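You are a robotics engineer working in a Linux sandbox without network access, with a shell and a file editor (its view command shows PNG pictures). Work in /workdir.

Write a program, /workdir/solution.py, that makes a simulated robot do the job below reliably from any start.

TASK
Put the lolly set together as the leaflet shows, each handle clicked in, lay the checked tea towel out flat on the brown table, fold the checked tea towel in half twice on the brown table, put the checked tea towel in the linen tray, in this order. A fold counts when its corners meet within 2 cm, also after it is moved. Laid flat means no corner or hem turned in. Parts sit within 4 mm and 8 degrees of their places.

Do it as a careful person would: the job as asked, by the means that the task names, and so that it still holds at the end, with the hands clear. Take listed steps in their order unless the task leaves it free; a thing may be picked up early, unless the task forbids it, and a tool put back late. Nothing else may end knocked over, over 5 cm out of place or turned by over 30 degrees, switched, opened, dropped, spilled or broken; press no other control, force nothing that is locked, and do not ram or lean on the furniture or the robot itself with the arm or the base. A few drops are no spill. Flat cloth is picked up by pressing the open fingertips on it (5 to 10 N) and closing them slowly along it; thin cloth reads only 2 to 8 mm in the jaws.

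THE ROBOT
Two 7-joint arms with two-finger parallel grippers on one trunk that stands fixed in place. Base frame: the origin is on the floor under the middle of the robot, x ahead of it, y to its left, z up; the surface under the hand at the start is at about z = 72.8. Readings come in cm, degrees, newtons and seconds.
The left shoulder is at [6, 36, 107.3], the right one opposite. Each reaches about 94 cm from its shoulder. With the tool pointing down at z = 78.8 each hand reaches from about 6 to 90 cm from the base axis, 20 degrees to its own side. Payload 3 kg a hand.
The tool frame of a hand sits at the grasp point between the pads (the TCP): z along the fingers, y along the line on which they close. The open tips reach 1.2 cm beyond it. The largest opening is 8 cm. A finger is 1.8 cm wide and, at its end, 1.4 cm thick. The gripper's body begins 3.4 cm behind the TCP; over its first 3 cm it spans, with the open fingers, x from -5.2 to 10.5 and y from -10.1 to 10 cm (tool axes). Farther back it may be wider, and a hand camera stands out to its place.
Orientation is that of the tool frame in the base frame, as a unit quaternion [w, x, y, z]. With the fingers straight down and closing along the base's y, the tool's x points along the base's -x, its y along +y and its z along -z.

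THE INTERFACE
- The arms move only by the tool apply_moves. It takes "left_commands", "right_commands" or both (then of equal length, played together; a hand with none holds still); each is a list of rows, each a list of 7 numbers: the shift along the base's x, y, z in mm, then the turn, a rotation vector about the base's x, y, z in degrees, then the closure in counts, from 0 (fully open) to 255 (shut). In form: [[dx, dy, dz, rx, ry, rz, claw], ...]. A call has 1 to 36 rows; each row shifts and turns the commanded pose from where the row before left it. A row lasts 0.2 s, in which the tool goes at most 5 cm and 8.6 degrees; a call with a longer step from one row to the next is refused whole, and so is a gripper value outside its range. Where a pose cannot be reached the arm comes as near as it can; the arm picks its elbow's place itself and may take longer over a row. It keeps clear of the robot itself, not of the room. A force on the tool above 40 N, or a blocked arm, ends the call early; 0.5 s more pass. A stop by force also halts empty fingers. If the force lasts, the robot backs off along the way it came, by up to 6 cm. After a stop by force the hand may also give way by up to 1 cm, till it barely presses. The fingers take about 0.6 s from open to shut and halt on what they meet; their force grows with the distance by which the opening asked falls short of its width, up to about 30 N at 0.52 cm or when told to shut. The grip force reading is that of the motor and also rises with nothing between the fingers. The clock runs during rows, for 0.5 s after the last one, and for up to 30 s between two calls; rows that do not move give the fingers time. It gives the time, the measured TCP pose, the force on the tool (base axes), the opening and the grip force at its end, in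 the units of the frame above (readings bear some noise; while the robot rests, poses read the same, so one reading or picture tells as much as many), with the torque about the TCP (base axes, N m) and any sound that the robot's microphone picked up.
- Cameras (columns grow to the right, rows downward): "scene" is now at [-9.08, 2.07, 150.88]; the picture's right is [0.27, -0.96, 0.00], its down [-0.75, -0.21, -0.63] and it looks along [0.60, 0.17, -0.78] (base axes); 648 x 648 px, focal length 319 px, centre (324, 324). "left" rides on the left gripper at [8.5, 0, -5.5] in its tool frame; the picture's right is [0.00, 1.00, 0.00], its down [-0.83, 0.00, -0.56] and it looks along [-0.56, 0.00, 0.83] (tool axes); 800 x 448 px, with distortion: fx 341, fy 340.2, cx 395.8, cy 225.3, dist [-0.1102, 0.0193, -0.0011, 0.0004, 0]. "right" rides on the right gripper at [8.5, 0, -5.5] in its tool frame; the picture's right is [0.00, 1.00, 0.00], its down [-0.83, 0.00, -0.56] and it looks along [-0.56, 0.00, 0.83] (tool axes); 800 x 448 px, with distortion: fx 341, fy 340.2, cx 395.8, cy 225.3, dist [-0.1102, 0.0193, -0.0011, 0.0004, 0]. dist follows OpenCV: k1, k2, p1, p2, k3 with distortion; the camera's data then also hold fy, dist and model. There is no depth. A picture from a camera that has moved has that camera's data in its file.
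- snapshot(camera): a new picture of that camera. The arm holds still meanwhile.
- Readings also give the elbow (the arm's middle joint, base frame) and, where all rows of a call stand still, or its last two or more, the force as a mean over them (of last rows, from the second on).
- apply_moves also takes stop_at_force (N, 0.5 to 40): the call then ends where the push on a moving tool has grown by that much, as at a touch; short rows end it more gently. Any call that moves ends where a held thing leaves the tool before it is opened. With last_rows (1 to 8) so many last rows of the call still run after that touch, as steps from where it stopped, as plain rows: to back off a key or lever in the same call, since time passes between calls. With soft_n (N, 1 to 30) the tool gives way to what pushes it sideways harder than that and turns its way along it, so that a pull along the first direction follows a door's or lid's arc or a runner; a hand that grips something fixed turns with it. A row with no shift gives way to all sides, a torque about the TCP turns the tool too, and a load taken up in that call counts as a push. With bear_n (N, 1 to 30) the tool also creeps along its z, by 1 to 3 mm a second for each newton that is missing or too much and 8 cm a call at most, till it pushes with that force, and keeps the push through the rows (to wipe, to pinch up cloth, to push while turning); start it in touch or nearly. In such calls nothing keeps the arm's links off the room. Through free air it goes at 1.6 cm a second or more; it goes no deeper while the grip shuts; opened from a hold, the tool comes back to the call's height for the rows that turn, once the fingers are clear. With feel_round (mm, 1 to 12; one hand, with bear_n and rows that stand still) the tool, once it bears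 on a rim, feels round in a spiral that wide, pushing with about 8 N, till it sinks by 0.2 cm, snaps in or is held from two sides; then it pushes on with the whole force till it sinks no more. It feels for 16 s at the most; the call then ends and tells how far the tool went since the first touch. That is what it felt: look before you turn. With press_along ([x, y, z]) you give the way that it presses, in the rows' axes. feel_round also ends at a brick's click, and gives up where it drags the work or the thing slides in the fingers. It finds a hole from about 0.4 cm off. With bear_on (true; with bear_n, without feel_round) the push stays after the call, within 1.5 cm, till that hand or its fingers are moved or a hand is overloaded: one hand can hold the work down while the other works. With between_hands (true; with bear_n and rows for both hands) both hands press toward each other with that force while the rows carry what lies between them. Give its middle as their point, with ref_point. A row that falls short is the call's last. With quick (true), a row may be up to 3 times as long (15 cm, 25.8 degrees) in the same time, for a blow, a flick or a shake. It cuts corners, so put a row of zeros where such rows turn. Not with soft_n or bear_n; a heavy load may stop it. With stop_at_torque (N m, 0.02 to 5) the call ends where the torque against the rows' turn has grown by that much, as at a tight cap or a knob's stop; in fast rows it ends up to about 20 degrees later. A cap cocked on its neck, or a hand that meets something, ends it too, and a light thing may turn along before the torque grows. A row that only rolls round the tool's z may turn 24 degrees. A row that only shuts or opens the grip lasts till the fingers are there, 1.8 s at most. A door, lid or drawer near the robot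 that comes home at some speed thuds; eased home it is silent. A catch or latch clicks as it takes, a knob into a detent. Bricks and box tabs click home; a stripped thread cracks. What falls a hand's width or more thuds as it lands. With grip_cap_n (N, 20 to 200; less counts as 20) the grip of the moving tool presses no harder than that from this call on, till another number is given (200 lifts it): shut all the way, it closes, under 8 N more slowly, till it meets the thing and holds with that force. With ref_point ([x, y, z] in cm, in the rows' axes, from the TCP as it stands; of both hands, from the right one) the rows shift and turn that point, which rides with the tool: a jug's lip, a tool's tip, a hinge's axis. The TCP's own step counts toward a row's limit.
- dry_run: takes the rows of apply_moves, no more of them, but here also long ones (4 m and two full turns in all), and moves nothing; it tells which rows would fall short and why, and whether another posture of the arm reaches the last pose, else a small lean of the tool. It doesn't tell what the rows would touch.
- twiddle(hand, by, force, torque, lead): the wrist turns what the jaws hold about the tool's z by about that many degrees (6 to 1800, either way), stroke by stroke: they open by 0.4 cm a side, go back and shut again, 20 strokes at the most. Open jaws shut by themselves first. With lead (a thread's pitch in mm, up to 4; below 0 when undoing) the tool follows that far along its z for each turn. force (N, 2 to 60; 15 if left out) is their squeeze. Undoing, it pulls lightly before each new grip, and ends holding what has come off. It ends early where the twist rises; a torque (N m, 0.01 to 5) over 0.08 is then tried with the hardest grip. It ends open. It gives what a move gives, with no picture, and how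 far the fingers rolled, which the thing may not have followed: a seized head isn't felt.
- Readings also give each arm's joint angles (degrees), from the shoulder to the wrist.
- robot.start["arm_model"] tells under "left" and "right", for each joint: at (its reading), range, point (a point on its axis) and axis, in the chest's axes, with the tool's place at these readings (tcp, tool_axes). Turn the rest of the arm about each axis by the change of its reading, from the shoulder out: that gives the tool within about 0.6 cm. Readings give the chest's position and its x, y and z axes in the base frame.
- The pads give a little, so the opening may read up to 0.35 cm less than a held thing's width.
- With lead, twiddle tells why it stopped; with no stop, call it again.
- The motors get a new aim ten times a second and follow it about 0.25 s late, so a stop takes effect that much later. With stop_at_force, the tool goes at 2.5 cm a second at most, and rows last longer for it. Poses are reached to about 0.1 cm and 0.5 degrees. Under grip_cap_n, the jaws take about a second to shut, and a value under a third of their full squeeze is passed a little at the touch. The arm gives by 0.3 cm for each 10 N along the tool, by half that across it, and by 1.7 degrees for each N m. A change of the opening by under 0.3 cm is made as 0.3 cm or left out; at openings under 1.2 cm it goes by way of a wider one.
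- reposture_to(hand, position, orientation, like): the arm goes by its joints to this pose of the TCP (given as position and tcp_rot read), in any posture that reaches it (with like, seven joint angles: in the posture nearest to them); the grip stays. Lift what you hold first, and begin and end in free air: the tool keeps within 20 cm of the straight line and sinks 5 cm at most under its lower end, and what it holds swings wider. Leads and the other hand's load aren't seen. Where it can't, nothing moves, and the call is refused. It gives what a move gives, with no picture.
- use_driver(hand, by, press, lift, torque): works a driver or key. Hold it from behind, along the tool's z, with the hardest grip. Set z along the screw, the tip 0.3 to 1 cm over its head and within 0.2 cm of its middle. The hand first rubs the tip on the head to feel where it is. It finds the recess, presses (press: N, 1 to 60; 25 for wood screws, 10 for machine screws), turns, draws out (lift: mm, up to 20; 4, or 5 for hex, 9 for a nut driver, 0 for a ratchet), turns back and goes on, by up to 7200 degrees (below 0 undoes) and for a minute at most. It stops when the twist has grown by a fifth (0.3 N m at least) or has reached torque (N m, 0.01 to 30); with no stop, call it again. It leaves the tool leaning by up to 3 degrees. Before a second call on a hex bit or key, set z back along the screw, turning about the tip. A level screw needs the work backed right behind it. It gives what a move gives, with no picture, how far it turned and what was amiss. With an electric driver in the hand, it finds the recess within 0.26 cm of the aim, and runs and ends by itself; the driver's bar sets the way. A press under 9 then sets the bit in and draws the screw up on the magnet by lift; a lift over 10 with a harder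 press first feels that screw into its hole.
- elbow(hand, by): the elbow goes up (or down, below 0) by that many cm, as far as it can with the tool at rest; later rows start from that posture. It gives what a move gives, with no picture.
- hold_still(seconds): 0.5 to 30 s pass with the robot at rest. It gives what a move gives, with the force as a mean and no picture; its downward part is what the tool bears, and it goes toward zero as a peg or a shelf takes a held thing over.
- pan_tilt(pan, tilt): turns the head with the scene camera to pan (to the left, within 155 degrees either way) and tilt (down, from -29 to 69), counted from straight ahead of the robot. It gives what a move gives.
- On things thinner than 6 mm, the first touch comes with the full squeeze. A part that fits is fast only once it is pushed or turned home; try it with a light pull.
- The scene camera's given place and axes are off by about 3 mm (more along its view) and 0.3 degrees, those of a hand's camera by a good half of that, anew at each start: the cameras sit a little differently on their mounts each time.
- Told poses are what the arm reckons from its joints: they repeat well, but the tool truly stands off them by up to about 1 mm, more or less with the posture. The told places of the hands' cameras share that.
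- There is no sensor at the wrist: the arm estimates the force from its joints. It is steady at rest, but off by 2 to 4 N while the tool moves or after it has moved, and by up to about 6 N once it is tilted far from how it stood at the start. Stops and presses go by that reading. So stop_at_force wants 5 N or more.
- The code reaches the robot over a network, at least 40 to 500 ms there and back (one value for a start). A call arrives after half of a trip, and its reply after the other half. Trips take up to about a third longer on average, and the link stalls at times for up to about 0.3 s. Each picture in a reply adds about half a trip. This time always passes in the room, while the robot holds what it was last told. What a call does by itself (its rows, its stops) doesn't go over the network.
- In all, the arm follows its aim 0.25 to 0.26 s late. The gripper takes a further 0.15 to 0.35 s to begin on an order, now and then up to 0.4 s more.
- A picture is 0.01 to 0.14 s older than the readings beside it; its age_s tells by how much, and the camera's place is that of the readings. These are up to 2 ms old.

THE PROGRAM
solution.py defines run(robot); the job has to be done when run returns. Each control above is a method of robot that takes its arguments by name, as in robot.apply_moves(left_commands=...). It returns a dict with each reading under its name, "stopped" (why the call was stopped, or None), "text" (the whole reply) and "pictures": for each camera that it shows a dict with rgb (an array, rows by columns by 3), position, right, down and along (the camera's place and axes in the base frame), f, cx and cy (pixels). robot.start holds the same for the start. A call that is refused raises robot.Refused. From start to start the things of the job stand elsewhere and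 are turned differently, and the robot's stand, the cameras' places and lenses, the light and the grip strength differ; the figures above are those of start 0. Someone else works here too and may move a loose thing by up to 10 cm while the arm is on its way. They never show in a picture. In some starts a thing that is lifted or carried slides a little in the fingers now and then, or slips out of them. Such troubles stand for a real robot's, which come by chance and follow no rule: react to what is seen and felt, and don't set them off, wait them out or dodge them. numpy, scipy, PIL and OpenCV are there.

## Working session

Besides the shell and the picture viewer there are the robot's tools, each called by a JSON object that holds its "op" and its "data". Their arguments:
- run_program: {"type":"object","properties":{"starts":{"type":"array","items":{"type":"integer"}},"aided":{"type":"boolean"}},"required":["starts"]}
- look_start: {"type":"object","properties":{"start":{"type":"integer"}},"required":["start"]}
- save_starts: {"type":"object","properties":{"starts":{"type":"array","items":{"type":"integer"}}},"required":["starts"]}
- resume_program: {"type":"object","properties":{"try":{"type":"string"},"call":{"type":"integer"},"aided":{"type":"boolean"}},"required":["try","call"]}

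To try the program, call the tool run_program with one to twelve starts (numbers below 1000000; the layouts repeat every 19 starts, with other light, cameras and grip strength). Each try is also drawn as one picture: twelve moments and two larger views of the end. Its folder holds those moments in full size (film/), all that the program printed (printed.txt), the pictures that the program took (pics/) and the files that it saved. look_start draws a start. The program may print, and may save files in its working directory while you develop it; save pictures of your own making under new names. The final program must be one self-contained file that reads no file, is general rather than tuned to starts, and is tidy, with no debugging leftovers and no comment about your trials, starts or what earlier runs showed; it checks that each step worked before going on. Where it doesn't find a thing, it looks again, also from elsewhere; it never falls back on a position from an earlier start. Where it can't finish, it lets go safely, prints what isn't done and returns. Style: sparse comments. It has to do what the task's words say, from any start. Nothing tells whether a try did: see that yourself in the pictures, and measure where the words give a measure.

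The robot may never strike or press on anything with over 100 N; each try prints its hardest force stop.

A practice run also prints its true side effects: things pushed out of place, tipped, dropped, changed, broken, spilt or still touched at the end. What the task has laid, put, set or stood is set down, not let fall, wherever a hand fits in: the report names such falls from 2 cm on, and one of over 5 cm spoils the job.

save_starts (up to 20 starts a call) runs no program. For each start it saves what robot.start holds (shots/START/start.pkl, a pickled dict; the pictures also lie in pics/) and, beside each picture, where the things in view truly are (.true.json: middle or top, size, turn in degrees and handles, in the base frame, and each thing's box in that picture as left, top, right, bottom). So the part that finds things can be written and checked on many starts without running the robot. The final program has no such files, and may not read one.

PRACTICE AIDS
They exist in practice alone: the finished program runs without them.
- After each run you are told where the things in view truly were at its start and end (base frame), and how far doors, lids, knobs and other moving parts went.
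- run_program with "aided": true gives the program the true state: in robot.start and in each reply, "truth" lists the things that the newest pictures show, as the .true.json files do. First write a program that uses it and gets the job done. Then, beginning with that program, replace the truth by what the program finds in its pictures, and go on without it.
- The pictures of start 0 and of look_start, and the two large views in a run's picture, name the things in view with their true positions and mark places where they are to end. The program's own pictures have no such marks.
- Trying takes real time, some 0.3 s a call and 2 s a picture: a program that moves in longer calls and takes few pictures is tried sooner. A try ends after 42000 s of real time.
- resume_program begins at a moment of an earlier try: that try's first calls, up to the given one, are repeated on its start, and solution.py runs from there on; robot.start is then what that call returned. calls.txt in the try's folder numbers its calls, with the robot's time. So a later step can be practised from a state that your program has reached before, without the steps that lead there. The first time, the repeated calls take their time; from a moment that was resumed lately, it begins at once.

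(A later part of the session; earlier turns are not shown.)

```bash
cd /workdir && cat src/18_room.py && cat dev/y6.py | head -40 && cat dev/ed.py dev/build.sh dev/bx.sh dev/sm.py
```

```text
class Room:
    """What stands where, and moves of the arms that keep clear of it."""

    def __init__(self, rig):
        self.rig = rig
        self.table = self.rim = self.tray = self.leaflet = self.stand = self.block = None
        self.loose, self.seated, self.carried, self.pinched = [], {}, {}, {}
        self.heap, self.felt = np.zeros((0, 3)), False

    @property
    def z(self):
        return TABLE_HEIGHT if self.table is None else self.table.pose[2, 3]

    def things(self, but=None):
        fixed = [self.tray, self.leaflet, self.stand, self.block]
        return [t for t in fixed + self.loose + list(self.seated.values()) if t is not None and t is not but]

    def obstacles(self, but=None):
        return np.vstack([np.zeros((1, 3))] + [t.skin for t in self.things(but)])

    def hand_room(self, parts, points):
        return min(clearance(parts, points), *(p.lowest - self.z for p in parts))

    def arm_room(self, hand, joints, points):
        balls = self.rig.arms[hand].balls(joints)[0]
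        high = points[points[:, 2] > balls[:, 2].min() - ARM_RADIUS - 4]
        return norm(balls[:, None] - high).min(initial=balls[:, 2].min() - self.z) - ARM_RADIUS

    def room_between(self, joints):
        """Distance from each arm to the other arm and hand."""
        balls = {h: self.rig.arms[h].balls(joints[h])[0] for h in HANDS}
        room = norm(balls["left"][:, None] - balls["right"]).min() - 2 * ARM_RADIUS
        for hand in HANDS:
            body = Thing(GRIPPER, self.rig.arms[hand].tool_at(joints[hand]))
            room = min(room, body.distance(balls[OTHER[hand]]).min() - ARM_RADIUS)
        return room

    def solids(self, hand, tool):
        parts = hand_parts(tool, self.rig.asked[hand])
        if hand in self.carried:
            shape, hold = self.carried[hand]
            parts.append(Thing(shape, tool @ inverse(hold)))
        return parts

    def raised(self, pose, level):
        return shifted(pose, max(0.0, self.z + level - pose[2, 3]) * Z)

    def ways(self, hand, start, goal):
        """Ways from one pose with its joints to another, which rise over what stands between.

        The tool turns as evenly turning joints would turn it. With a part in the hand, the ways that
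        keep it low and far from the table's rim come first.
        """
        arm, relief, shares = self.rig.arms[hand], self.relief(), np.linspace(0, 1, 41)
        poses = np.array(arm.path(start[1], goal[1], start[0], goal[0], shares))
        solids = self.solids(hand, np.eye(4))
        cloud = np.unique(skin_of(solids).round(), axis=0) @ poses[:, :3, :3].transpose(0, 2, 1)
        tracks, (a, b), found = [poses[:, :3, 3]], poses[[0, -1], :3, 3], []
        if hand in self.carried:
            for bulge, (early, late) in itertools.product((0, 7, -7, 14, -14, 21, -21), ((0, 1), (0, 0.5), (0.5, 1))):
                s = ramp(shares, early, late)[:, None]
                tracks.append(a + s * (b - a) + bulge * np.sin(np.pi * s) * unit(np.cross(b - a, Z)))
        for track, spare in itertools.product(tracks, (0, 8, 18)):
            points = track[:, None] + cloud
            lift = (self.z + relief(points) - points[..., 2]).max(1) + spare + 1.5 * (hand not in self.carried) * np.sin(np.pi * shares)
            lift = ndimage.maximum_filter1d(np.maximum(lift, 0), 3)
            track = track + (lift - 50 * np.abs(shares[:, None] - shares)).max(1, keepdims=True) * Z
            load = track + poses[:, :3, :3] @ solids[-1].middle
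            risk = load[:, 2] + (0.7 * np.maximum(18 - self.rim_distance(load), 0) if hand in self.carried else 0)
            found.append((risk.max() + risk.mean() + 0.04 * norm(np.diff(load, axis=0)).sum() + 0.1 * spare, track))
        steps = np.clip(np.arange(-4, len(shares) + 4), 0, len(shares) - 1)
        for _, track in sorted(found, key=lambda way: way[0]):
            way = poses[steps]
            way[:, :3, 3] = np.vstack([np.linspace(a, track[0], 5)[:-1], track, np.linspace(track[-1], b, 5)[1:]])
            joints, slack = arm.solve(way, start[1] + shares[steps, None] * (goal[1] - start[1]), 12)
            if slack.min() >= 0:
                yield way, joints

    def mutual_room(self, now, ways):
        room = 3.0
        for k in range(1, len(next(iter(ways.values()))[0]), 2):
            tools, joints = ({h: ways[h][part][k] if h in ways else now[h][part] for h in HANDS} for part in (0, 1))
            room = min(room, self.room_between(joints))
            if gap(*tools.values())[0] < 40:
                room = clearance(self.solids("left", tools["left"]), skin_of(self.solids("right", tools["right"])), room)
        return room

    def route(self, now, goals):
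        """The first ways to the goals on which the arms have room, and that room."""
        points, chosen, least = self.obstacles(), {}, np.inf
        for hand in sorted(goals, key=lambda h: h not in self.carried):
            best = -np.inf, None
            for way in itertools.islice(self.ways(hand, now[hand], goals[hand]), 30):
                rooms = np.array([self.arm_room(hand, joints, points) for joints in way[1]])
                room = min(rooms[:7].min() + max(1.0, 1.5 - rooms[0]), rooms[7:-6].min(), rooms[-6:].min() + 1.0)
                if room > best[0] and len(chosen) + 1 == len(goals):
                    room = min(room, self.mutual_room(now, {**chosen, hand: way}))
                if room > best[0] + 0.2:
                    best = room, way
                if room > 1.2:
                    break
            if best[1] is None:
                return best
            least, chosen[hand] = min(least, best[0]), best[1]
        return least, chosen

    def travel(self, goals, seeds=None):
        """Takes the hands to their goals, one after the other if need be."""
        rig, best, stops = self.rig, (-np.inf, []), {}
        for hand, goal in goals.items():
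            (joints,), (slack,) = rig.arms[hand].solve(goal, (seeds or {}).get(hand))
            if slack < 0:
                raise Failure(f"a goal is out of the {hand} arm's reach")
            if not rig.is_at(hand, goal, 0.2):
                stops[hand] = goal, joints
        homes = {h: (self.home(h), rig.arms[h].solve(self.home(h))[0][0]) for h in stops if h not in self.carried}
        orders = [[stops] if stops else []]
        if len(stops) == 2:
            orders += [[{a: stops[a]}, {b: stops[b]}] for a, b in OTHER.items()]
            orders += [[{b: homes[b]}, {a: stops[a]}, {b: stops[b]}] for a, b in OTHER.items() if b in homes]
        elif homes:
            orders.append([homes, stops])
        for posture, order in itertools.product((rig.joints, lambda h: rig.arms[h].solve(rig.pose(h))[0][0]), orders):
            now, legs, room = {h: (rig.pose(h), posture(h)) for h in HANDS}, [], np.inf
            for leg in order:
                free, ways = self.route(now, leg)
                now, legs, room = {**now, **leg}, legs + [ways], min(room, free)
            if room > best[0] + 0.3:
                best = room, legs
            if room > 1.0:
                break
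        log("travel", list(goals), round(best[0], 1), [list(w) for w in best[1]]) if best[0] < 1.2 or len(best[1]) > 1 else 0  #D
        if best[0] < 0.3:
            raise Failure("there is no clear way for the arms")
        for ways in best[1]:
            [log("    high", h, *(round(f([self.solids(h, t)[-1].middle[2] - self.z for t in ways[h][0]]), 1) for f in (np.mean, np.max))) for h in ways if h in self.carried]  #D
            self.check(rig.swing(ways, 2.5 if set(ways) & set(self.carried) else 4.6), {h: way[0][-1] for h, way in ways.items()})

    def go(self, goals, **options):
        if not all(self.rig.is_at(h, goal, 0.05) for h, goal in goals.items()):
            stopped = self.rig.move_both(goals, **options)
            if not stopped and not all(self.rig.is_at(h, goal, 0.3) for h, goal in goals.items()):
                stopped = self.rig.move_both(goals)
            for hand, goal in goals.items():
                if not stopped and not self.rig.is_at(hand, goal) and min(goal[2, 3], self.rig.place(hand)[2]) > self.z + 25:
                    self.rig.reposture(hand, goal)
            self.check(stopped, goals)

    def check(self, stopped, goals):
        if stopped:
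            raise Failure(f"a move was stopped: {stopped}")
        if not all(self.rig.is_at(h, goal, 0.6) for h, goal in goals.items()):
            log(self.rig.state["text"])  #D
            raise Failure("a hand did not get to its goal")

    def home(self, hand):
        return down([42, 50 * SIDE[hand], self.z + 48], 0, 20)

    def park(self, hands=HANDS):
        rig = self.rig
        for _ in range(4):
            with contextlib.suppress(Failure):
                return self.travel({h: self.home(h) for h in hands})
            log("PARK escape")  #D
            for hand in hands:
                way = [shifted(rig.pose(hand), 4 * Z + out * unit(self.home(hand)[:3, 3] - rig.place(hand))) for out in (0, 7)]
                if not rig.move(hand, way, speed=1.5) and not rig.is_at(hand, way[-1], 3.0):
                    with contextlib.suppress(Failure):
                        rig.reposture(hand, shifted(way[-1], 10 * Z))
        raise Failure("the arms do not get clear")

    def vantage(self, hand, target, distance, yaw, lean=-12):
        """The reachable pose nearest to the wished one from which a hand's camera looks at the target."""
        poses, costs = [], []
        for turn, tilt, scale in itertools.product((0, 20, -20, 45, -45), (0, 12, -12, 24, -24, 40), (1, 0.8, 1.2)):
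            tool = down((0, 0, 0), yaw + turn, lean + tilt)
            camera = tool @ self.rig.mounts[hand]
            poses.append(shifted(tool, target - scale * distance * camera[:3, 2] - camera[:3, 3]))
            costs.append(abs(turn) + abs(tilt) + 60 * abs(scale - 1))
        joints, slack = self.rig.arms[hand].solve(poses)
        points = self.obstacles()
        for k in np.argsort(costs + 2 * np.maximum(22 - slack, 0)):
            if slack[k] > 3 and min(self.hand_room(hand_parts(poses[k], OPEN), points),
                                    self.arm_room(hand, joints[k], points),
                                    self.room_between({hand: joints[k], OTHER[hand]: self.rig.joints(OTHER[hand])})) > 2.5:
                return poses[k]
        return None

    def look_at(self, hand, target, distance, yaws, lean=-12):
        pictures = []
        for yaw in yaws:
            pose = self.vantage(hand, target, distance, yaw, lean)
            if pose is not None:
                self.travel({hand: pose})
                pictures.append(self.rig.look(hand))
        return pictures

    def hidden(self, picture):
        """Pixels in which the robot or a thing hides the table."""
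        rig, things = self.rig, hiders(picture, self.things(self.tray))
        arms = np.zeros((picture.height, picture.width), np.uint8)
        for hand in set(HANDS) - {picture.camera}:
            things += hand_parts(rig.pose(hand), rig.opening(hand))
            for ball in [*rig.arms[hand].balls(rig.joints(hand))[0], *rig.arms[hand].housings(rig.joints(hand))]:
                Thing(BALL, frame(ball)).draw(picture, arms)
        return shadow(picture, things, 3) | (arms > 0)

    def towel_site(self, but=()):
        """The best place for the open towel, its long side across."""
        sites = np.array([frame((x, y, 0), rot(Z, turn)) for turn, x, y in
                          itertools.product(range(-9, 10, 3), np.arange(19, 27, 0.5), range(-8, 22))])
        corners = np.array([apply(site, CORNERS) for site in sites])
        points = apply(inverse(self.table.pose), np.vstack([t.skin for t in self.things() if t not in but]))
        points = points[points[:, 2] < 2]
        free = np.array([(np.abs(apply(inverse(site), points)) - CORNERS[0])[:, :2].max(1).min() for site in sites])
        reach = np.max([self.rig.arms[h].span(apply(self.table.pose, corners[:, k])) for k, h in enumerate(HANDS)], 0)
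        lacks = np.maximum([5 - free, 4.5 - corners[..., 0].min(1), (reach - 82) / 2], 0)
        k = np.argmin((lacks ** 2).sum(0) + 0.1 * reach)
        return self.table.pose @ sites[k]

    def rim_site(self, but=()):
        """The place on the table's rim, in front of the robot, behind which there is room for the towel folded once."""
        front = apply(inverse(self.table.pose), 15 * X)[1]
        sites = [self.table.pose @ frame((-1.2, front + left, 0)) for left in range(16)]
        points = skin_of(t for t in self.things() if t not in but)
        lacks = [max(4.5 - Thing(LANE, site).distance(points).min(), 0) for site in sites]
        cramps = [max(29 - self.elbow_room(site), 0) for site in sites]
        return sites[np.argmin(np.square(lacks) + np.square(cramps) + np.arange(16))]

    def elbow_room(self, site):
        return min(self.rig.arms[h].span(apply(site, [-3, 10.5 * SIDE[h], 0])) for h in HANDS)

    def calibrate_cameras(self):
        pictures = {h: [] for h in HANDS}
        for width in (5.0, 1.5):
            self.rig.grip(HANDS, width)
            for hand in HANDS:
                pictures[hand].append(self.rig.look(hand))
        for hand in HANDS:
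            error, share = calibrate_mount(pictures[hand])
            log("mount", error[:3, 3], share)  #D
            if share > 0.4:
                self.rig.mount_errors[hand] = error

    def find_furniture(self):
        for pan, tilt in ((0, 45), (15, 40), (-15, 50)):
            self.rig.turn_head(pan, tilt)
            picture = self.rig.look("scene")
            self.table = self.rig.table = self.table or find_table(picture, self.z)
            if self.table:
                self.tray = self.tray or find_tray(picture, self.table)
                self.leaflet = self.leaflet or find_leaflet(picture, self.table)
                self.heap = find_heap(picture, self.table)
            if self.tray and self.leaflet:
                return
        if self.table is None:
            raise Failure("the table was not found")

    def feel_table(self, pictures):
        """Finds the table's height by a touch where the pictures show it bare."""
        plan, rig = Plan(self.table.pose, (0, 48), (-63, 10), 0.5), self.rig
        bare = np.max([plan.lay(p, colour_map(p, "brown")) for p in pictures], 0) > 0.5
        bare &= np.max([plan.lay(p, colour_map(p, c)) for p in pictures for c in ("orange", "green", "blue")], 0) < 0.5
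        taken = plan.points[morph(~bare, cv2.MORPH_OPEN, 1)]
        spots, rim, free = self.free_spots((40, 68), (-60, 10))
        free = np.min([free, cKDTree(taken).query(spots)[0], 2 * rim], 0)
        tools = [down(spots[k] + TIP * Z, yaw) for k in np.argsort(-free)[:12] for yaw in (0, 30, -30, 60, -60, 90)]
        points, rig.asked["right"] = np.vstack([self.obstacles(), taken + 6 * Z]), 1.5
        touch = max((tool for tool, slack in zip(tools, rig.arms["right"].solve([shifted(t, 16 * Z) for t in tools])[1])
                     if slack > 8), key=lambda tool: clearance(hand_parts(tool, 1.5), points), default=tools[0])
        self.travel({"right": shifted(touch, 16 * Z)})
        rig.move("right", shifted(touch, 2.5 * Z), speed=0.5, stop_at_force=8)
        if not rig.probe("right", shifted(touch, -2.5 * Z), 0.2, 6) or not rig.is_at("right", touch, 2.4):
            raise Failure("the table is not where it was seen")
        rise, self.felt = (rig.place("right")[2] - touch[2, 3]) * Z, True
        for thing in [self.table] + self.things():
            thing.pose = shifted(thing.pose, rise)
        self.go({"right": shifted(touch, 16 * Z)})

    def rim_distance(self, points):
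        local = apply(inverse(self.table.pose), points)
        return np.min([local[:, 0], 70 - local[:, 0], 64 - np.abs(local[:, 1])], 0)

    def free_spots(self, xs, ys):
        """Places on the table and the distance of each from its rim and from the nearest thing."""
        spots = Plan(frame(self.z * Z), xs, ys, 2.0).points.reshape(-1, 3)
        taken = cKDTree(np.vstack([self.obstacles(), self.heap])[:, :2])
        return spots, self.rim_distance(spots), taken.query(spots[:, :2])[0]

    def relief(self):
        """A function that tells how high over the table a hand has to keep at given points."""
        plan = Plan(frame(), (0, 140), (-130, 130), 1.0)
        heights = np.full(plan.points.shape[:2], 2.0, np.float32)
        points = np.vstack([self.obstacles() + 2 * Z, self.heap + 1.5 * Z])
        columns, rows = np.clip(plan.cells(points).round().astype(int), 0, (139, 259)).T
        np.maximum.at(heights, (rows, columns), points[:, 2] - self.z)
        heights = cv2.dilate(heights, disc(2))
        return lambda places: sample(heights, plan.cells(places), cv2.INTER_NEAREST)


RIMS={'101_start3': [35.9, 3.9, 72.3, 10.5], '106_start1': [39.9, -3.9, 73.1, -9.0], '106_start17': [35.8, 18.2, 73.0, 8.2], '106_start18': [39.4, -4.5, 73.2, -10.5], '106_start19': [32.2, 5.0, 72.3, 9.7], '106_start2': [35.5, 0.5, 73.2, 1.5], '106_start28': [26.1, -0.1, 72.4, -0.8], '106_start29': [36.1, 15.0, 73.1, 12.8], '106_start30': [33.0, 4.3, 72.5, 13.5], '106_start35': [41.5, 2.2, 73.6, -15.0], '106_start4': [33.5, -3.9, 72.2, -12.0], '106_start7': [40.9, -4.4, 73.0, -9.7], '106_start8': [33.5, -0.2, 72.2, -0.8], '111_start17': [38.0, 3.3, 73.0, 8.2], '111_start22': [41.9, 4.6, 74.0, 9.7], '111_start24': [33.5, -3.7, 72.1, -11.2], '111_start25': [32.3, 4.9, 72.2, 12.8], '111_start31':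 [43.3, -5.6, 72.2, -11.2], '111_start32': [39.5, 2.6, 73.2, 6.0], '111_start33': [40.8, -5.1, 73.3, -11.2], '111_start34': [31.5, -4.2, 74.0, -14.3], '111_start38': [32.1, 10.5, 73.8, 11.2], '111_start47': [41.1, 5.7, 73.5, -0.8], '111_start48': [37.9, 15.8, 73.9, 13.5], '111_start49': [34.7, 10.3, 73.5, 12.0], '099_start0': [35.9, 4.2, 72.9, 11.2], '099_start10': [36.7, 14.1, 73.0, 15.0], '099_start11': [33.5, 4.2, 73.8, 12.8], '099_start12': [43.2, -6.0, 73.1, -12.0], '099_start13': [40.0, 2.6, 73.1, 6.0], '099_start14': [40.3, -5.0, 72.7, -11.2], '099_start15': [39.8, -5.6, 72.8, -12.8], '099_start16': [37.8, -5.8, 72.2, -14.3], '099_start3': [35.9, 3.9, 72.3, 10.5], '099_start5': [29.6, -2.9, 72.8, -11.2], '099_start6': [32.6, 5.5, 73.5, 11.2], '099_start9': [25.6, -0.1, 72.2, -0.8]}
def dry(rig, tools):
    rows={}
    for h in HANDS:
        way=[rig.pose(h)]+[t[h] for t in tools]
        rows[h+"_commands"]=[rig.row(h,b[:3,3]-a[:3,3],rotvec(b[:3,:3]@a[:3,:3].T)) for a,b in zip(way,way[1:])]
    return rig.robot.dry_run(**rows)
def experiment(room,rig):
    import re
    R=Rim(room); first=True
    for name,(x,y,z,yaw) in RIMS.items():
        room.rim=frame((x,y,z),rot(Z,yaw)); room.park()
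        try: room.travel(R.abreast(room.rim,12,25,10))
        except Failure as e: log(name,e); continue
        out=[]
        for lean,dip in SCOOPS:
            if not R.clears_plate(-0.45,-dip,lean,OPEN,15.5) and lean>22: out.append("-"); continue
            last = next((angle for angle in (lean, lean - 6) if R.clears_plate(-0.3, 0.4, angle)), 15)
            stops=(10,22,lean,OPEN),(4,8,lean,OPEN),(-0.45,3,lean,OPEN,15.5),(-0.45,-dip,lean,OPEN,15.5),(-0.45,-dip,lean,OPEN),(-0.3,.4,lean,OPEN),(-0.3,.4,last,0),(5,6,max(last,25)),(14,21,max(last,25)),(10,SHORT),(-4,SHORT),(-4,SHORT-7),(27.5,15.3,20),(20.5,15,25),(14.5,10.5,25),(9,4.5,25),(7,1.6,25),(3.5,1.6,25,4),(4.5,12,10,4)
            r=dry(rig,[R.abreast(room.rim,*s) for s in stops])
            pickle.dump((name,lean,{k:v for k,v in r.items() if k!="pictures"}),open("dry.pkl","ab"))
def sub(f,a,b,n=1):
    f='/workdir/src/'+f
    import glob; f=glob.glob(f+'*')[0]
    s=open(f).read(); assert s.count(a)>=1,(f,a); assert n!=1 or s.count(a)==1,('many',f,a)
    open(f,'w').write(s.replace(a,b))
def between(f,a,b,new):
    import glob; f=glob.glob('/workdir/src/'+f+'*')[0]
    s=open(f).read(); i=s.index(a); j=s.index(b,i+1) if b else len(s)
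    open(f,'w').write(s[:i]+new+s[j:])
#!/bin/bash
# usage: build.sh [extra dev files]
cd /workdir && cat src/*.py "$@" > solution.py && python3 -c "import ast;ast.parse(open('solution.py').read())" && cat src/*.py > dev/lib.py && wc -l solution.py
#!/bin/bash
# bx.sh xfile "params"
cd /workdir/dev; echo "PAR=dict($2)" > /tmp/par.py; ./build.sh /tmp/ctx.py /tmp/par.py dev/xt.py dev/$1.py >/dev/null
# sm.py run-prefix [starts]: one compact line per event
import sys,re,glob
for d in sorted(glob.glob(f'/workdir/runs/{sys.argv[1]}_start*')):
    if sys.argv[2:] and d.split('start')[1] not in sys.argv[2:]: continue
    out=[]; on=False
    for l in open(d+'/log.txt'):
        m=re.match(r'\[(\d+) \S+ (\d+)r\]\s+(.*)',l)
        if not m: continue
        n,t,s=m.groups(); w=s.split()
        r1=lambda x:' '.join('%.1f'%float(v) for v in re.findall(r'-?\d+\.?\d*',x))
        if w[0]=='ASSEMBLED' or w[0]=='felt': on=True
        if not on: continue
        if w[0]=='hang': out.append('h%.0f'%float(w[1]))
        elif w[0]=='stretch': out.append('s%.0f'%float(w[2]))
        elif w[0]=='taut': out.append('t%.1f/%s'%(float(w[1]),r1(s).split()[-1]))
        elif w[0]=='SHEET': out.append(f'\n  c{n} SHEET {w[1]}')
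        elif w[0]=='FLAWS': out.append('['+r1(s)+']')
        elif w[0]=='IRON': out.append('IRON'+w[1])
        elif w[0]=='pinch' and w[2]=='right': out.append('p('+r1(s[s.rindex('['):])+')')
        elif w[0] in('MISSED','SPIKE','NO','WIPE','reposture'): out.append(w[0])
        elif w[0]=='DOWN': out.append('D('+r1(s.split(']')[0])+')')
        elif w[0]=='TROUBLE': out.append(f'\n  c{n} !'+re.split(r' -?\d',s[8:])[0][:50]+'\n   ')
        elif w[0] in('FOLD1','FOLD2','PACKET','TRAY'): out.append(f'c{n} '+w[0]+' '+' '.join(re.findall(r'\d\d:[\d.]+|max [\d.]+',s)))
    print(d.split('_')[-1],*out)
```

```bash
cd /workdir && python3 dev/sm.py 111 | cut -c1-220; grep -h "measured" runs/111_start25/log.txt | cut -c1-300 | head -8
```

```text
start17 h54 s57 t42.7/4.9 
  c422 SHEET 0.91 [2.0 2.7 5.6 5.6] IRON1 p(0.3 0.0) MISSED 
  c444 SHEET 0.91 [3.4 3.4 5.4 5.4] IRON1 p(0.3 0.4) t38.6/0.4 
  c469 !the towel is not in the right hand
    h61 
  c493 !a corner of the towel is not where it should be
   
start22 h61 
  c327 !the left camera cannot be brought over the towel
    h47 s57 SPIKE t49.0/0.6 
  c394 SHEET 0.71 [0.9 1.4 2.3 2.3] IRON1 p(0.3 0.3) t38.7/0.2 D(0.2 0.1) 
  c424 SHEET 1.00 [0.2 0.6 0.6 0.1] p(0.3 0.2) c452 FOLD1 03:2.0 12:1.7 c491 PACKET max 3.3 
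  c492 !the second fold is askew
    c494 TRAY max 3.3 h61 
  c510 !the left camera cannot be brought over the towel
    h61 
  c532 !the right camera cannot be brought over the towel
   
start24 h50 s57 t48.8/3.9 
  c417 SHEET 0.93 [0.9 1.4 3.1 3.1] IRON1 p(0.3 0.3) t38.6/-0.2 D(0.2 0.2) 
  c446 SHEET 0.98 [0.1 0.4 0.2 0.2] p(0.2 0.2) c474 FOLD1 03:0.7 12:0.7 
  c489 !a hand did not get to its goal
    c493 TRAY 03:0.7 12:1.0 h38 h40 h61 s46 h61 s57 t49.0/1.2 
  c616 SHEET 0.79 [1.4 1.4 1.4 1.4] IRON1 p(0.3 0.3) t38.7/0.9 D(0.3 0.2) 
  c646 SHEET 0.98 [0.1 0.5 0.2 0.5]
start25 h41 h52 s57 t48.8/2.9 
  c411 SHEET 0.91 [1.4 1.4 1.5 1.4] IRON1 p(0.4 0.4) t38.6/0.6 D(0.3 0.3) 
  c442 SHEET 0.97 [1.4 1.4 1.4 1.4] IRON-1 p(0.2 0.2) t38.6/0.9 D(0.2 0.2) 
  c471 SHEET 0.96 [1.4 1.4 1.4 1.4] IRON1 p(0.8 0.5) t38.6/0.5 D(0.4 0.3) 
  c502 SHEET 0.96 [1.4 1.4 1.4 1.4] IRON-1 p(0.2 0.3) t38.6/-0.4 D(0.1 0.2) 
  c532 SHEET 0.95 [1.4 1.4 1.4 1.4] IRON1 p(0.6 0.3) t38.6/1.2 D(0.3 0.4) 
  c563 SHEET 0.96 [1.4 1.4 1.4 1.4] IRON-1 p(0.2 0.2) t38.7/0.3 D(0.2 0.2) 
  c593 SHEET 0.96 [1.3 1.4 1.4 1.3] 
  c600 !the towel does not come to lie flat
    SPIKE h58 s57 t49.0/0.6 
  c661 SHEET 0.92 [1.4 1.4 2.2 2.2] IRON1 p(0.4 0.4) t38.6/0.9 D(0.4 0.4) 
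  c691 SHEET 0.97 [1.4 1.4 1.4 1.4] IRON-1 p(0.2 0.2) t38.5/0.4 D(0.2 0.2) 
  c721 SHEET 0.96 [1.4 1.4 1.4 1.4] IRON1 p(0.4 0.6) t38.6/1.0
start31 h39 h58 s57 SPIKE t49.1/1.0 
  c412 SHEET 0.96 [0.2 1.4 2.5 2.5] IRON1 p(0.0 0.3) MISSED 
  c433 SHEET 1.00 [0.4 1.4 1.4 0.3] IRON-1 p(0.3 0.3) t38.6/1.6 D(0.3 0.2) 
  c464 SHEET 1.02 [0.4 0.5 0.4 0.4] p(0.3 0.3) c492 FOLD1 03:0.6 12:1.2 c530 PACKET max 1.6 c543 FOLD2 max 1.7 c575 PACKET max 1.7 c577 TRAY max 1.7
start32 h48 s46 h51 s54 h50 s57 
  c380 !a corner of the towel is not where it should be
    h56 s57 SPIKE t49.0/1.9 
  c447 SHEET 0.78 [1.6 1.4 2.1 2.1] IRON1 p(0.3 0.3) t38.6/0.7 D(0.3 0.2) 
  c478 SHEET 0.99 [1.3 0.6 0.6 0.9] IRON-1 p(0.3 0.3) t38.5/0.8 D(0.2 0.2) 
  c508 SHEET 0.99 [1.4 0.3 0.3 0.7] IRON-1 p(0.3 0.3) t38.6/0.1 D(0.2 0.3) 
  c538 SHEET 0.99 [1.4 0.2 1.4 0.7] IRON1 p(0.3 0.3) t38.5/1.9 D(0.3 0.2) 
  c568 SHEET 1.00 [1.2 0.2 0.8 0.7] IRON-1 p(0.2 0.3) t38.6/0.5 D(0.2 0.2) 
  c598 SHEET 0.98 [1.3 0.7 0.7 0.7] IRON-1 p(0.3 0.3) t38.5/-0.3 D(0.2 0.3) 
  c628 SHEET 0.97 [1.6 0.5 2.5 2.5] 
  c635 !the towel does not come to lie flat
   
start33 h38 h46 s57 t41.4/5.6 
  c463 SHEET 0.79 [2.1 2.1 12.3 12.3] IRON1 p(0.3 0.2) t38.7/0.0 D(0.2 0.2) 
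  c495 SHEET 0.96 [1.1 1.2 1.2 0.8] IRON-1 p(0.2 0.2) t38.6/0.8 D(0.2 0.2) 
  c525 SHEET 0.99 [0.5 0.8 1.1 1.1] IRON1 p(0.3 0.2) t38.6/0.6 D(0.2 0.2) 
  c555 SHEET 0.99 [0.7 0.6 0.8 0.7] p(0.3 0.2) c583 FOLD1 03:2.3 12:2.5 
  c584 !the first fold is askew
    c586 TRAY 03:2.3 12:2.5 h38 h54 s57 SPIKE t48.7/4.1 
  c665 SHEET 0.91 [1.4 0.6 2.0 2.0] IRON-1 p(0.3 0.3) t38.6/0.6 D(0.2 0.2) 
  c697 SHEET 0.97 [1.0 0.2 0.5 2.4] IRON1 p(0.3 0.3)
start34 h57 SPIKE s57 
  c399 !a corner of the towel is not where it should be
    h50 s57 SPIKE t49.0/0.4 
  c466 SHEET 0.98 [1.2 0.0 2.1 2.1] IRON1 p(0.2 0.2) t38.6/-0.3 D(0.2 0.3) 
  c497 SHEET 1.00 [0.5 0.7 0.5 0.5] p(0.2 0.2) c525 FOLD1 03:0.5 12:0.8 c563 PACKET max 2.0 c577 FOLD2 max 2.3 
  c599 !a hand did not get to its goal
    c605 TRAY max 7.4 h61 
  c632 !a corner of the towel is not where it should be
    h61 
  c654 !a corner of the towel is not where it should be
   
start38
start47
start48 h41 SPIKE h54 s57 t48.9/2.4 
  c552 SHEET 0.94 [1.5 1.4 1.8 1.8] IRON1 p(0.2 0.2) t38.6/1.4 D(0.3 0.3) 
  c581 SHEET 0.98 [1.4 1.4 1.4 1.4] IRON-1 p(0.2 0.2) t38.6/1.3 D(0.4 0.2) 
  c610 SHEET 0.89 [1.4 1.4 10.8 10.8] IRON1 p(0.2 0.2) t38.6/1.0 D(0.4 0.3) 
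  c640 SHEET 0.86 [7.1 7.1 6.2 6.2] IRON-1 p(0.3 0.2) t34.4/9.5 D(0.4 0.2) 
  c672 SHEET 0.88 [1.9 1.5 4.0 4.0] IRON1 p(0.8 0.2) t38.6/1.5 D(0.3 0.3) 
  c703 SHEET 0.93 [1.4 1.0 3.5 3.5] IRON1 p(0.2 0.2) t38.5/0.9 D(0.2 0.3) 
  c732 SHEET 0.95 [0.6 0.2 2.9 2.9] 
  c739 !the towel does not come to lie flat
    h52 SPIKE
start49 SPIKE h61 s57 t49.0/1.6 
  c384 SHEET 0.97 [0.3 0.5 1.8 1.8] IRON1 p(0.2 0.2) t38.5/2.0 D(0.2 0.2) 
  c414 SHEET 1.00 [0.6 1.4 1.4 0.2] IRON-1 p(0.2 0.2) t38.6/1.7 D(0.2 0.2) 
  c444 SHEET 0.99 [0.7 1.4 1.4 0.4] IRON1 p(0.2 0.0) MISSED 
  c466 SHEET 0.99 [0.1 2.2 0.5 0.4] IRON-1 p(0.3 0.2) t38.6/1.5 D(0.2 0.2) 
  c496 SHEET 0.98 [2.8 2.8 0.3 1.4] IRON-1 p(0.2 0.2) t38.7/1.1 D(0.2 0.2) 
  c526 SHEET 0.98 [1.4 1.4 1.4 1.4] IRON1 p(0.3 0.0) MISSED 
  c548 SHEET 0.99 [0.9 2.4 0.2 0.9] 
  c555 !the towel does not come to lie flat
    h59 s57 t48.9/3.0 
  c615 SHEET 0.97 [1.1 1.9 1.2 1.2] IRON-1 p(0.3 0.3) t38.6/3.6 D(0.1 0.2) 
  c646 SHEET 0.99 [0.1 1.4 1.4 0.3] IRON1 p(0.2 0.2) t38.5/1.0 D(0.3 0.4) 
  c677 SHEET 0.95 [1.0 1.4 1.4 0.9] IRON-1 p(0.2 0.3) t38.6/0.9
[417 869s 1592r] measured 11.5,24.1 7.8,-27.7 -21.9,-26.0 -21.5,25.6 sides [51.91 29.68 51.59 33.1 ] lacks [0.22 0.41 1.48 0.44] | -22.1,-24.2,1.2 5.6,-27.2,0.0 9.7,23.7,0.0 -21.1,25.4,0.0 0.89 tcp
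[448 947s 1814r] measured 16.2,24.7 15.2,-27.2 -17.8,-26.2 -17.2,25.9 sides [51.89 33.01 52.02 33.43] lacks [-0.12  0.26  0.71  0.55] | -17.9,-25.4,0.6 13.8,-26.5,0.0 14.2,25.1,0.0 -17.3,25.3,0.0 0.94 tcp
[477 1017s 2009r] measured 13.8,25.1 13.1,-26.7 -19.6,-26.5 -20.2,25.1 sides [51.81 32.7  51.58 33.96] lacks [-0.12  0.42 -0.21  0.71] | -19.6,-26.9,0.4 11.3,-25.6,0.0 11.7,25.5,0.0 -20.1,24.3,0.0 0.94 tcp
[508 1095s 2219r] measured 15.3,23.9 16.3,-27.1 -17.6,-27.5 -17.5,24.3 sides [50.97 33.85 51.73 32.8 ] lacks [-0.9   0.37  0.23  0.76] | -17.3,-27.4,0.3 14.5,-26.3,0.0 14.7,24.2,0.0 -17.3,23.6,0.0 0.93 tcp
[538 1165s 2406r] measured 13.5,25.6 14.0,-25.7 -19.2,-26.4 -20.4,24.0 sides [51.27 33.2  50.47 33.97] lacks [-0.17  0.47 -0.25  0.83] | -19.2,-27.0,0.3 12.0,-24.6,0.0 11.7,25.6,0.0 -20.3,23.0,0.0 0.93 tcp
[569 1244s 2725r] measured 15.5,25.0 15.9,-26.6 -17.5,-26.9 -17.4,25.1 sides [51.55 33.46 52.06 32.89] lacks [0.   0.17 0.26 0.9 ] | -17.5,-26.6,0.3 14.3,-26.3,0.0 13.7,25.0,0.0 -17.7,23.9,0.0 0.94 tcp
[599 1315s 3054r] measured 13.6,25.8 13.9,-25.5 -19.4,-26.4 -20.5,24.8 sides [51.24 33.32 51.22 34.09] lacks [ 0.16  0.16 -0.26  0.94] | -19.4,-26.8,0.4 11.9,-25.1,0.0 11.3,25.8,0.0 -20.2,24.1,0.0 0.94 tcp
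[667 1486s 3768r] measured 11.2,27.4 12.2,-24.7 -19.6,-24.1 -22.4,24.9 sides [52.14 31.85 49.03 33.7 ] lacks [ 0.06  0.28 -1.11  0.24] | -20.5,-24.6,1.3 10.4,-24.1,0.0 9.1,27.5,0.0 -21.9,24.9,0.0 0.91 tcp
```

```bash
cd /workdir && sed -n 1,60p src/00_core.py && cat src/12_models.py | tail -40 && cat dev/v7.py dev/v4.py dev/xt.py
```

```text
"""Assembles the lolly set, then spreads the tea towel, folds it twice and lays it in the tray.

Lengths are in cm and angles in degrees; poses are 4x4 matrices in the base frame.
"""
import contextlib
import functools
import functools
import itertools
import re

import cv2
import numpy as np
from scipy import ndimage, optimize
from scipy.spatial import ConvexHull, cKDTree
from scipy.spatial.transform import Rotation

HANDS = ("left", "right")
OTHER = {"left": "right", "right": "left"}
SIDE = {"left": 1.0, "right": -1.0}
X, Y, Z = np.eye(3)
OPEN = 8.0
TIP = 1.2
ARM_RADIUS = 7.0


class Failure(Exception):
    """A step did not work."""


# ---------------------------------------------------------------- geometry

def unit(v):
    v = np.asarray(v, float)
    return v / np.maximum(np.linalg.norm(v, axis=-1, keepdims=True), 1e-12)


def norm(v):
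    return np.linalg.norm(v, axis=-1)


def heading(degrees):
    return np.array([np.cos(np.radians(degrees)), np.sin(np.radians(degrees)), 0.0])


def bearing(v):
    return float(np.degrees(np.arctan2(v[1], v[0])))


def wrap(degrees, period=360.0):
    return (degrees + period / 2) % period - period / 2


def angle_between(a, b):
    return float(np.degrees(np.arccos(np.clip(unit(a) @ unit(b), -1, 1))))


def at_height(p, z):
    return np.array([p[0], p[1], z], float)


PAD = Shape("pad", "black", [Hull([(s * x, y, z) for s in (-1, 1) for y in (0.0, 1.02)
                                   for x, z in ((0.8, -0.56), (0.8, 0.95), (0.7, 1.14), (0.52, 1.22))])])
FINGER = Shape("finger", "pale",
               [box((-0.88, 0, -0.58), (0.88, 1.42, TIP)),
                Hull([(s * x, y, z) for s in (-1, 1) for x, y, z in (
                    (0.9, 0.9, -0.5), (0.9, 1.6, -0.5), (1.05, 2.65, -2.5), (1.05, 1.5, -4.0), (1.05, 2.65, -4.0))])])
GRIPPER = Shape("gripper", "pale",
                [taper((-3.4, 3.9, 20.0), (-5.0, 4.2, 20.5), (-10.0, 4.8, 20.2)),
                 box((-5.2, -1.8, -7.6), (-2.0, 1.8, -4.5)),
                 Hull([(x, y, z) for y in (-1.1, 1.1) for x, z in ((7.6, -6.1), (9.35, -4.9), (10.6, -6.7), (8.8, -7.9))]),
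                 Hull([(x, y, z + dz) for y in (-0.5, 0.5) for dz in (-0.6, 0.6) for x, z in ((2, -8.8), (8.5, -6.7))]),
                 rounded(9.2, 9.2, 2.7, -10.0, -28.0)], grain=1.0)
BALL = Shape("ball", "pale", [turned(*((ARM_RADIUS * np.sin(a), 2.1 * ARM_RADIUS * np.cos(a)) for a in (-1.2, -0.4, 0.4, 1.2)))],
             grain=9.0)


def fingers(tool, opening, shape=FINGER):
    return [Thing(shape, tool @ frame(R=rot(Z, turn)) @ frame(opening / 2 * Y)) for turn in (0, 180)]


def hand_parts(tool, opening):
    return fingers(tool, opening) + [Thing(GRIPPER, tool)]


def clearance(parts, points, enough=3.0):
    """Distance between solids and a cloud of points, up to `enough`."""
    for part in parts:
        local = apply(inverse(part.pose), points)
        for hull in part.shape.hulls:
            reach = max(enough, 0.0)
            near = ((local > hull.corners.min(0) - reach) & (local < hull.corners.max(0) + reach)).all(1)
            if near.any():
                enough = min(enough, float(hull.distance(local[near]).min()))
    return enough


def skin_of(things):
    return np.vstack([t.skin for t in things])


# v7.py cols W run:call:corner .. : close top views of true corners from the hand pictures before a "measured" line
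import sys; A=sys.argv[1:]; sys.argv=['x']
from v4 import *
ims=[]; W=int(A[1])
for a in A[2:]:
    r,n,ks=a.split(':'); num=numbered(r); room=load_room(r); n=int(n)
    l=[l for l in open(rundir(r)+'/log.txt') if l.startswith(f'[{n} ') and 'measured' in l][0]
    ps=[p for p in (load(num[k]) for k in num if n-7<=k<=n) if p.camera!='scene']
    for k in ks:
        room.rig=type("R",(),dict(arms={h:Arm(room.d["start"],h) for h in HANDS},mounts=room.d["mounts"])); site=room.towel_site()
        c=apply(site,[*map(float,l.split('measured ')[1].split()[int(k)].split(',')),0])
        p=min(ps,key=lambda p:norm(p.eye-c))
        im=top(p,c-3*unit(c-site[:3,3]),16,16,k=W/16,z=room.z+.2,yaw=bearing(room.table.pose[:3,0])); cv2.putText(im,f'{r[9:]} c{n} k{k}',(4,14),0,.5,(0,255,255)); ims.append(im)
tile(ims,int(A[0]))
# v4.py cols size pattern run[:i,j].. : the last picture taken at or before each matching log line
from v3 import *
def numbered(r):
    calls=[l for l in open(rundir(r)+'/calls.txt') if 'snapshot' in l]
    fs=sorted(glob.glob(rundir(r)+'/pics/*.png'),key=lambda f:int(os.path.basename(f).split('_')[0])); fs=[f for f in fs if not os.path.basename(f).startswith('000')]
    ns=[int(l.split()[0]) for l in calls][-len(fs):]; kinds=[l.split()[-1] for l in open(rundir(r)+'/calls.txt')]
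    off=max([i for i in range(len(kinds)) if kinds[i:i+3]==['snapshot','snapshot','hold_still']],default=0) if os.path.exists(rundir(r)+'/room0.pkl') else 0
    return {n-off:f for n,f in zip(ns,fs)}
if __name__=='__main__':
  ims=[]; W=int(sys.argv[2])
  for r in sys.argv[4:]:
    r,*sel=r.split(':'); room=load_room(r); num=numbered(r)
    L=[l for l in open(rundir(r)+'/log.txt') if re.search(sys.argv[3],l)]
    if sel and sel[0]: L=L[slice(*map(int,sel[0].split('-')))] if '-' in sel[0][1:] else [L[int(i)] for i in sel[0].split(',') if int(i)<len(L)]
    for l in L:
        n=int(l[1:].split()[0]); p=load(num[max(k for k in num if k<=n)])
        if p.camera=='scene':
            m=colour_map(p,'check')>.5; m=largest(morph(m,cv2.MORPH_CLOSE,5)); P=p.on_plane(np.argwhere(m)[:,::-1],np.array([0,0,room.z]),Z); c=(P.min(0)+P.max(0))/2
            im=top(p,c,64,48,k=W/64,z=room.z+.2,yaw=bearing(room.table.pose[:3,0])) if np.ptp(P,axis=0).max()<75 else around(p,c,260,195,W/260).im
        else:
            box=[int(v) for v in sel[1].split(',')] if len(sel)>1 else (100,0,597,448); im=View(p,box,W/box[2]).im
        cv2.putText(im,os.path.basename(rundir(r))[9:]+' c%d '%n+l.split('] ',1)[1][:22],(4,14),0,.45,(0,255,255)); ims.append(im)
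  tile(ims,int(sys.argv[1]))

def show(rig,tag,hs=HANDS):
    for h in ([hs] if isinstance(hs,str) else hs): log(tag,h,rig.place(h),rig.force(h),rig.opening(h),rig.state[h+'_finger_force'])
    if extra(rig): log('     ',extra(rig))
def run(robot):
    import traceback
    global T0; LIMIT[0]=1e9; room=restore(robot); T0=time.time(); LIMIT[0]=PAR.get("limit",900)
    try: experiment(room,room.rig)
    except Exception as e: log(*[l.strip()[:150] for l in traceback.format_exc().splitlines() if "File" in l or not l.startswith(" ")][-4:]); print('EXC',repr(e)[:80])
```

```bash
cd /workdir/dev && python3 v4.py 4 400 "SHEET" 111_start25:0,1,3 111_start32:1,2,4 111_start48:0,1 111_start49:1,2,3 111_start33:1 2>&1 | tail -3; for s in 32 48 49; do grep -h "measured" ../runs/111_start$s/log.txt | sed -E 's/measured.*sides/sides/' | cut -c1-200 | head -4; done
```

```text
[453 1000s 2337r] sides [51.39 33.75 49.13 20.12] lacks [ 1.55 -0.1  -0.41 -2.05] | 15.1,-21.4,1.0 -18.2,-24.8,0.0 -18.1,24.8,0.0 2.4,25.1,0.0 0.78 tcp
[484 1077s 2587r] sides [52.14 34.81 51.67 34.47] lacks [ 1.3  -0.07  0.23  0.68] | 18.1,-27.1,0.5 -16.7,-25.6,0.5 -15.8,25.2,0.0 17.0,22.7,0.0 0.98 tcp
[514 1147s 2863r] sides [51.72 35.13 51.54 35.34] lacks [ 1.41 -0.   -0.16  0.73] | 17.8,-26.2,0.6 -17.3,-27.4,0.4 -18.4,23.6,0.1 15.0,23.2,0.0 0.99 tcp
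[544 1216s 3155r] sides [51.81 35.51 51.41 35.33] lacks [1.4  0.   1.4  0.68] | 17.8,-25.8,0.6 -15.7,-26.6,0.0 -18.7,23.8,0.1 14.8,23.6,0.0 0.98 tcp
[41 90s 130r] TROUBLE a move was stopped: stopped in row 10 (left hand): the held thing left the tool; the commanded pose is now the measured one
[144 324s 434r] TROUBLE a move was stopped: stopped in row 17 (left hand): the held thing left the tool; the commanded pose is now the measured one
[371 858s 1120r] TROUBLE a move was stopped: stopped in row 6 (right hand): the held thing left the tool; the commanded pose is now the measured one
[402 929s 1205r] TROUBLE a move was stopped: stopped in row 10 (left hand): the held thing left the tool; the commanded pose is now the measured one
[390 963s 1582r] sides [51.33 34.87 49.43 35.1 ] lacks [ 0.16  0.42 -0.13 -0.28] | -19.5,-24.1,0.5 15.7,-25.0,0.0 15.1,26.6,0.0 -20.2,25.2,0.3 0.97 tcp
[420 1049s 1819r] sides [52.15 31.35 51.31 35.59] lacks [-0.01 -0.09  0.18  0.23] | -17.8,-25.8,0.0 13.6,-22.2,0.0 17.4,26.2,0.0 -18.1,25.3,0.3 0.98 tcp
[450 1129s 2030r] sides [52.32 31.55 51.09 35.17] lacks [ 0.03 -0.22  0.55  0.42] | -18.3,-24.2,0.0 13.9,-21.6,0.0 17.2,26.8,0.0 -17.6,26.0,0.1 0.99 tcp
[472 1190s 2151r] sides [51.65 34.94 51.38 35.42] lacks [-0.12  2.23  0.29  0.39] | -17.5,-24.7,0.0 14.0,-20.9,0.0 17.5,27.3,0.0 -17.6,26.0,0.1 0.99 tcp
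```

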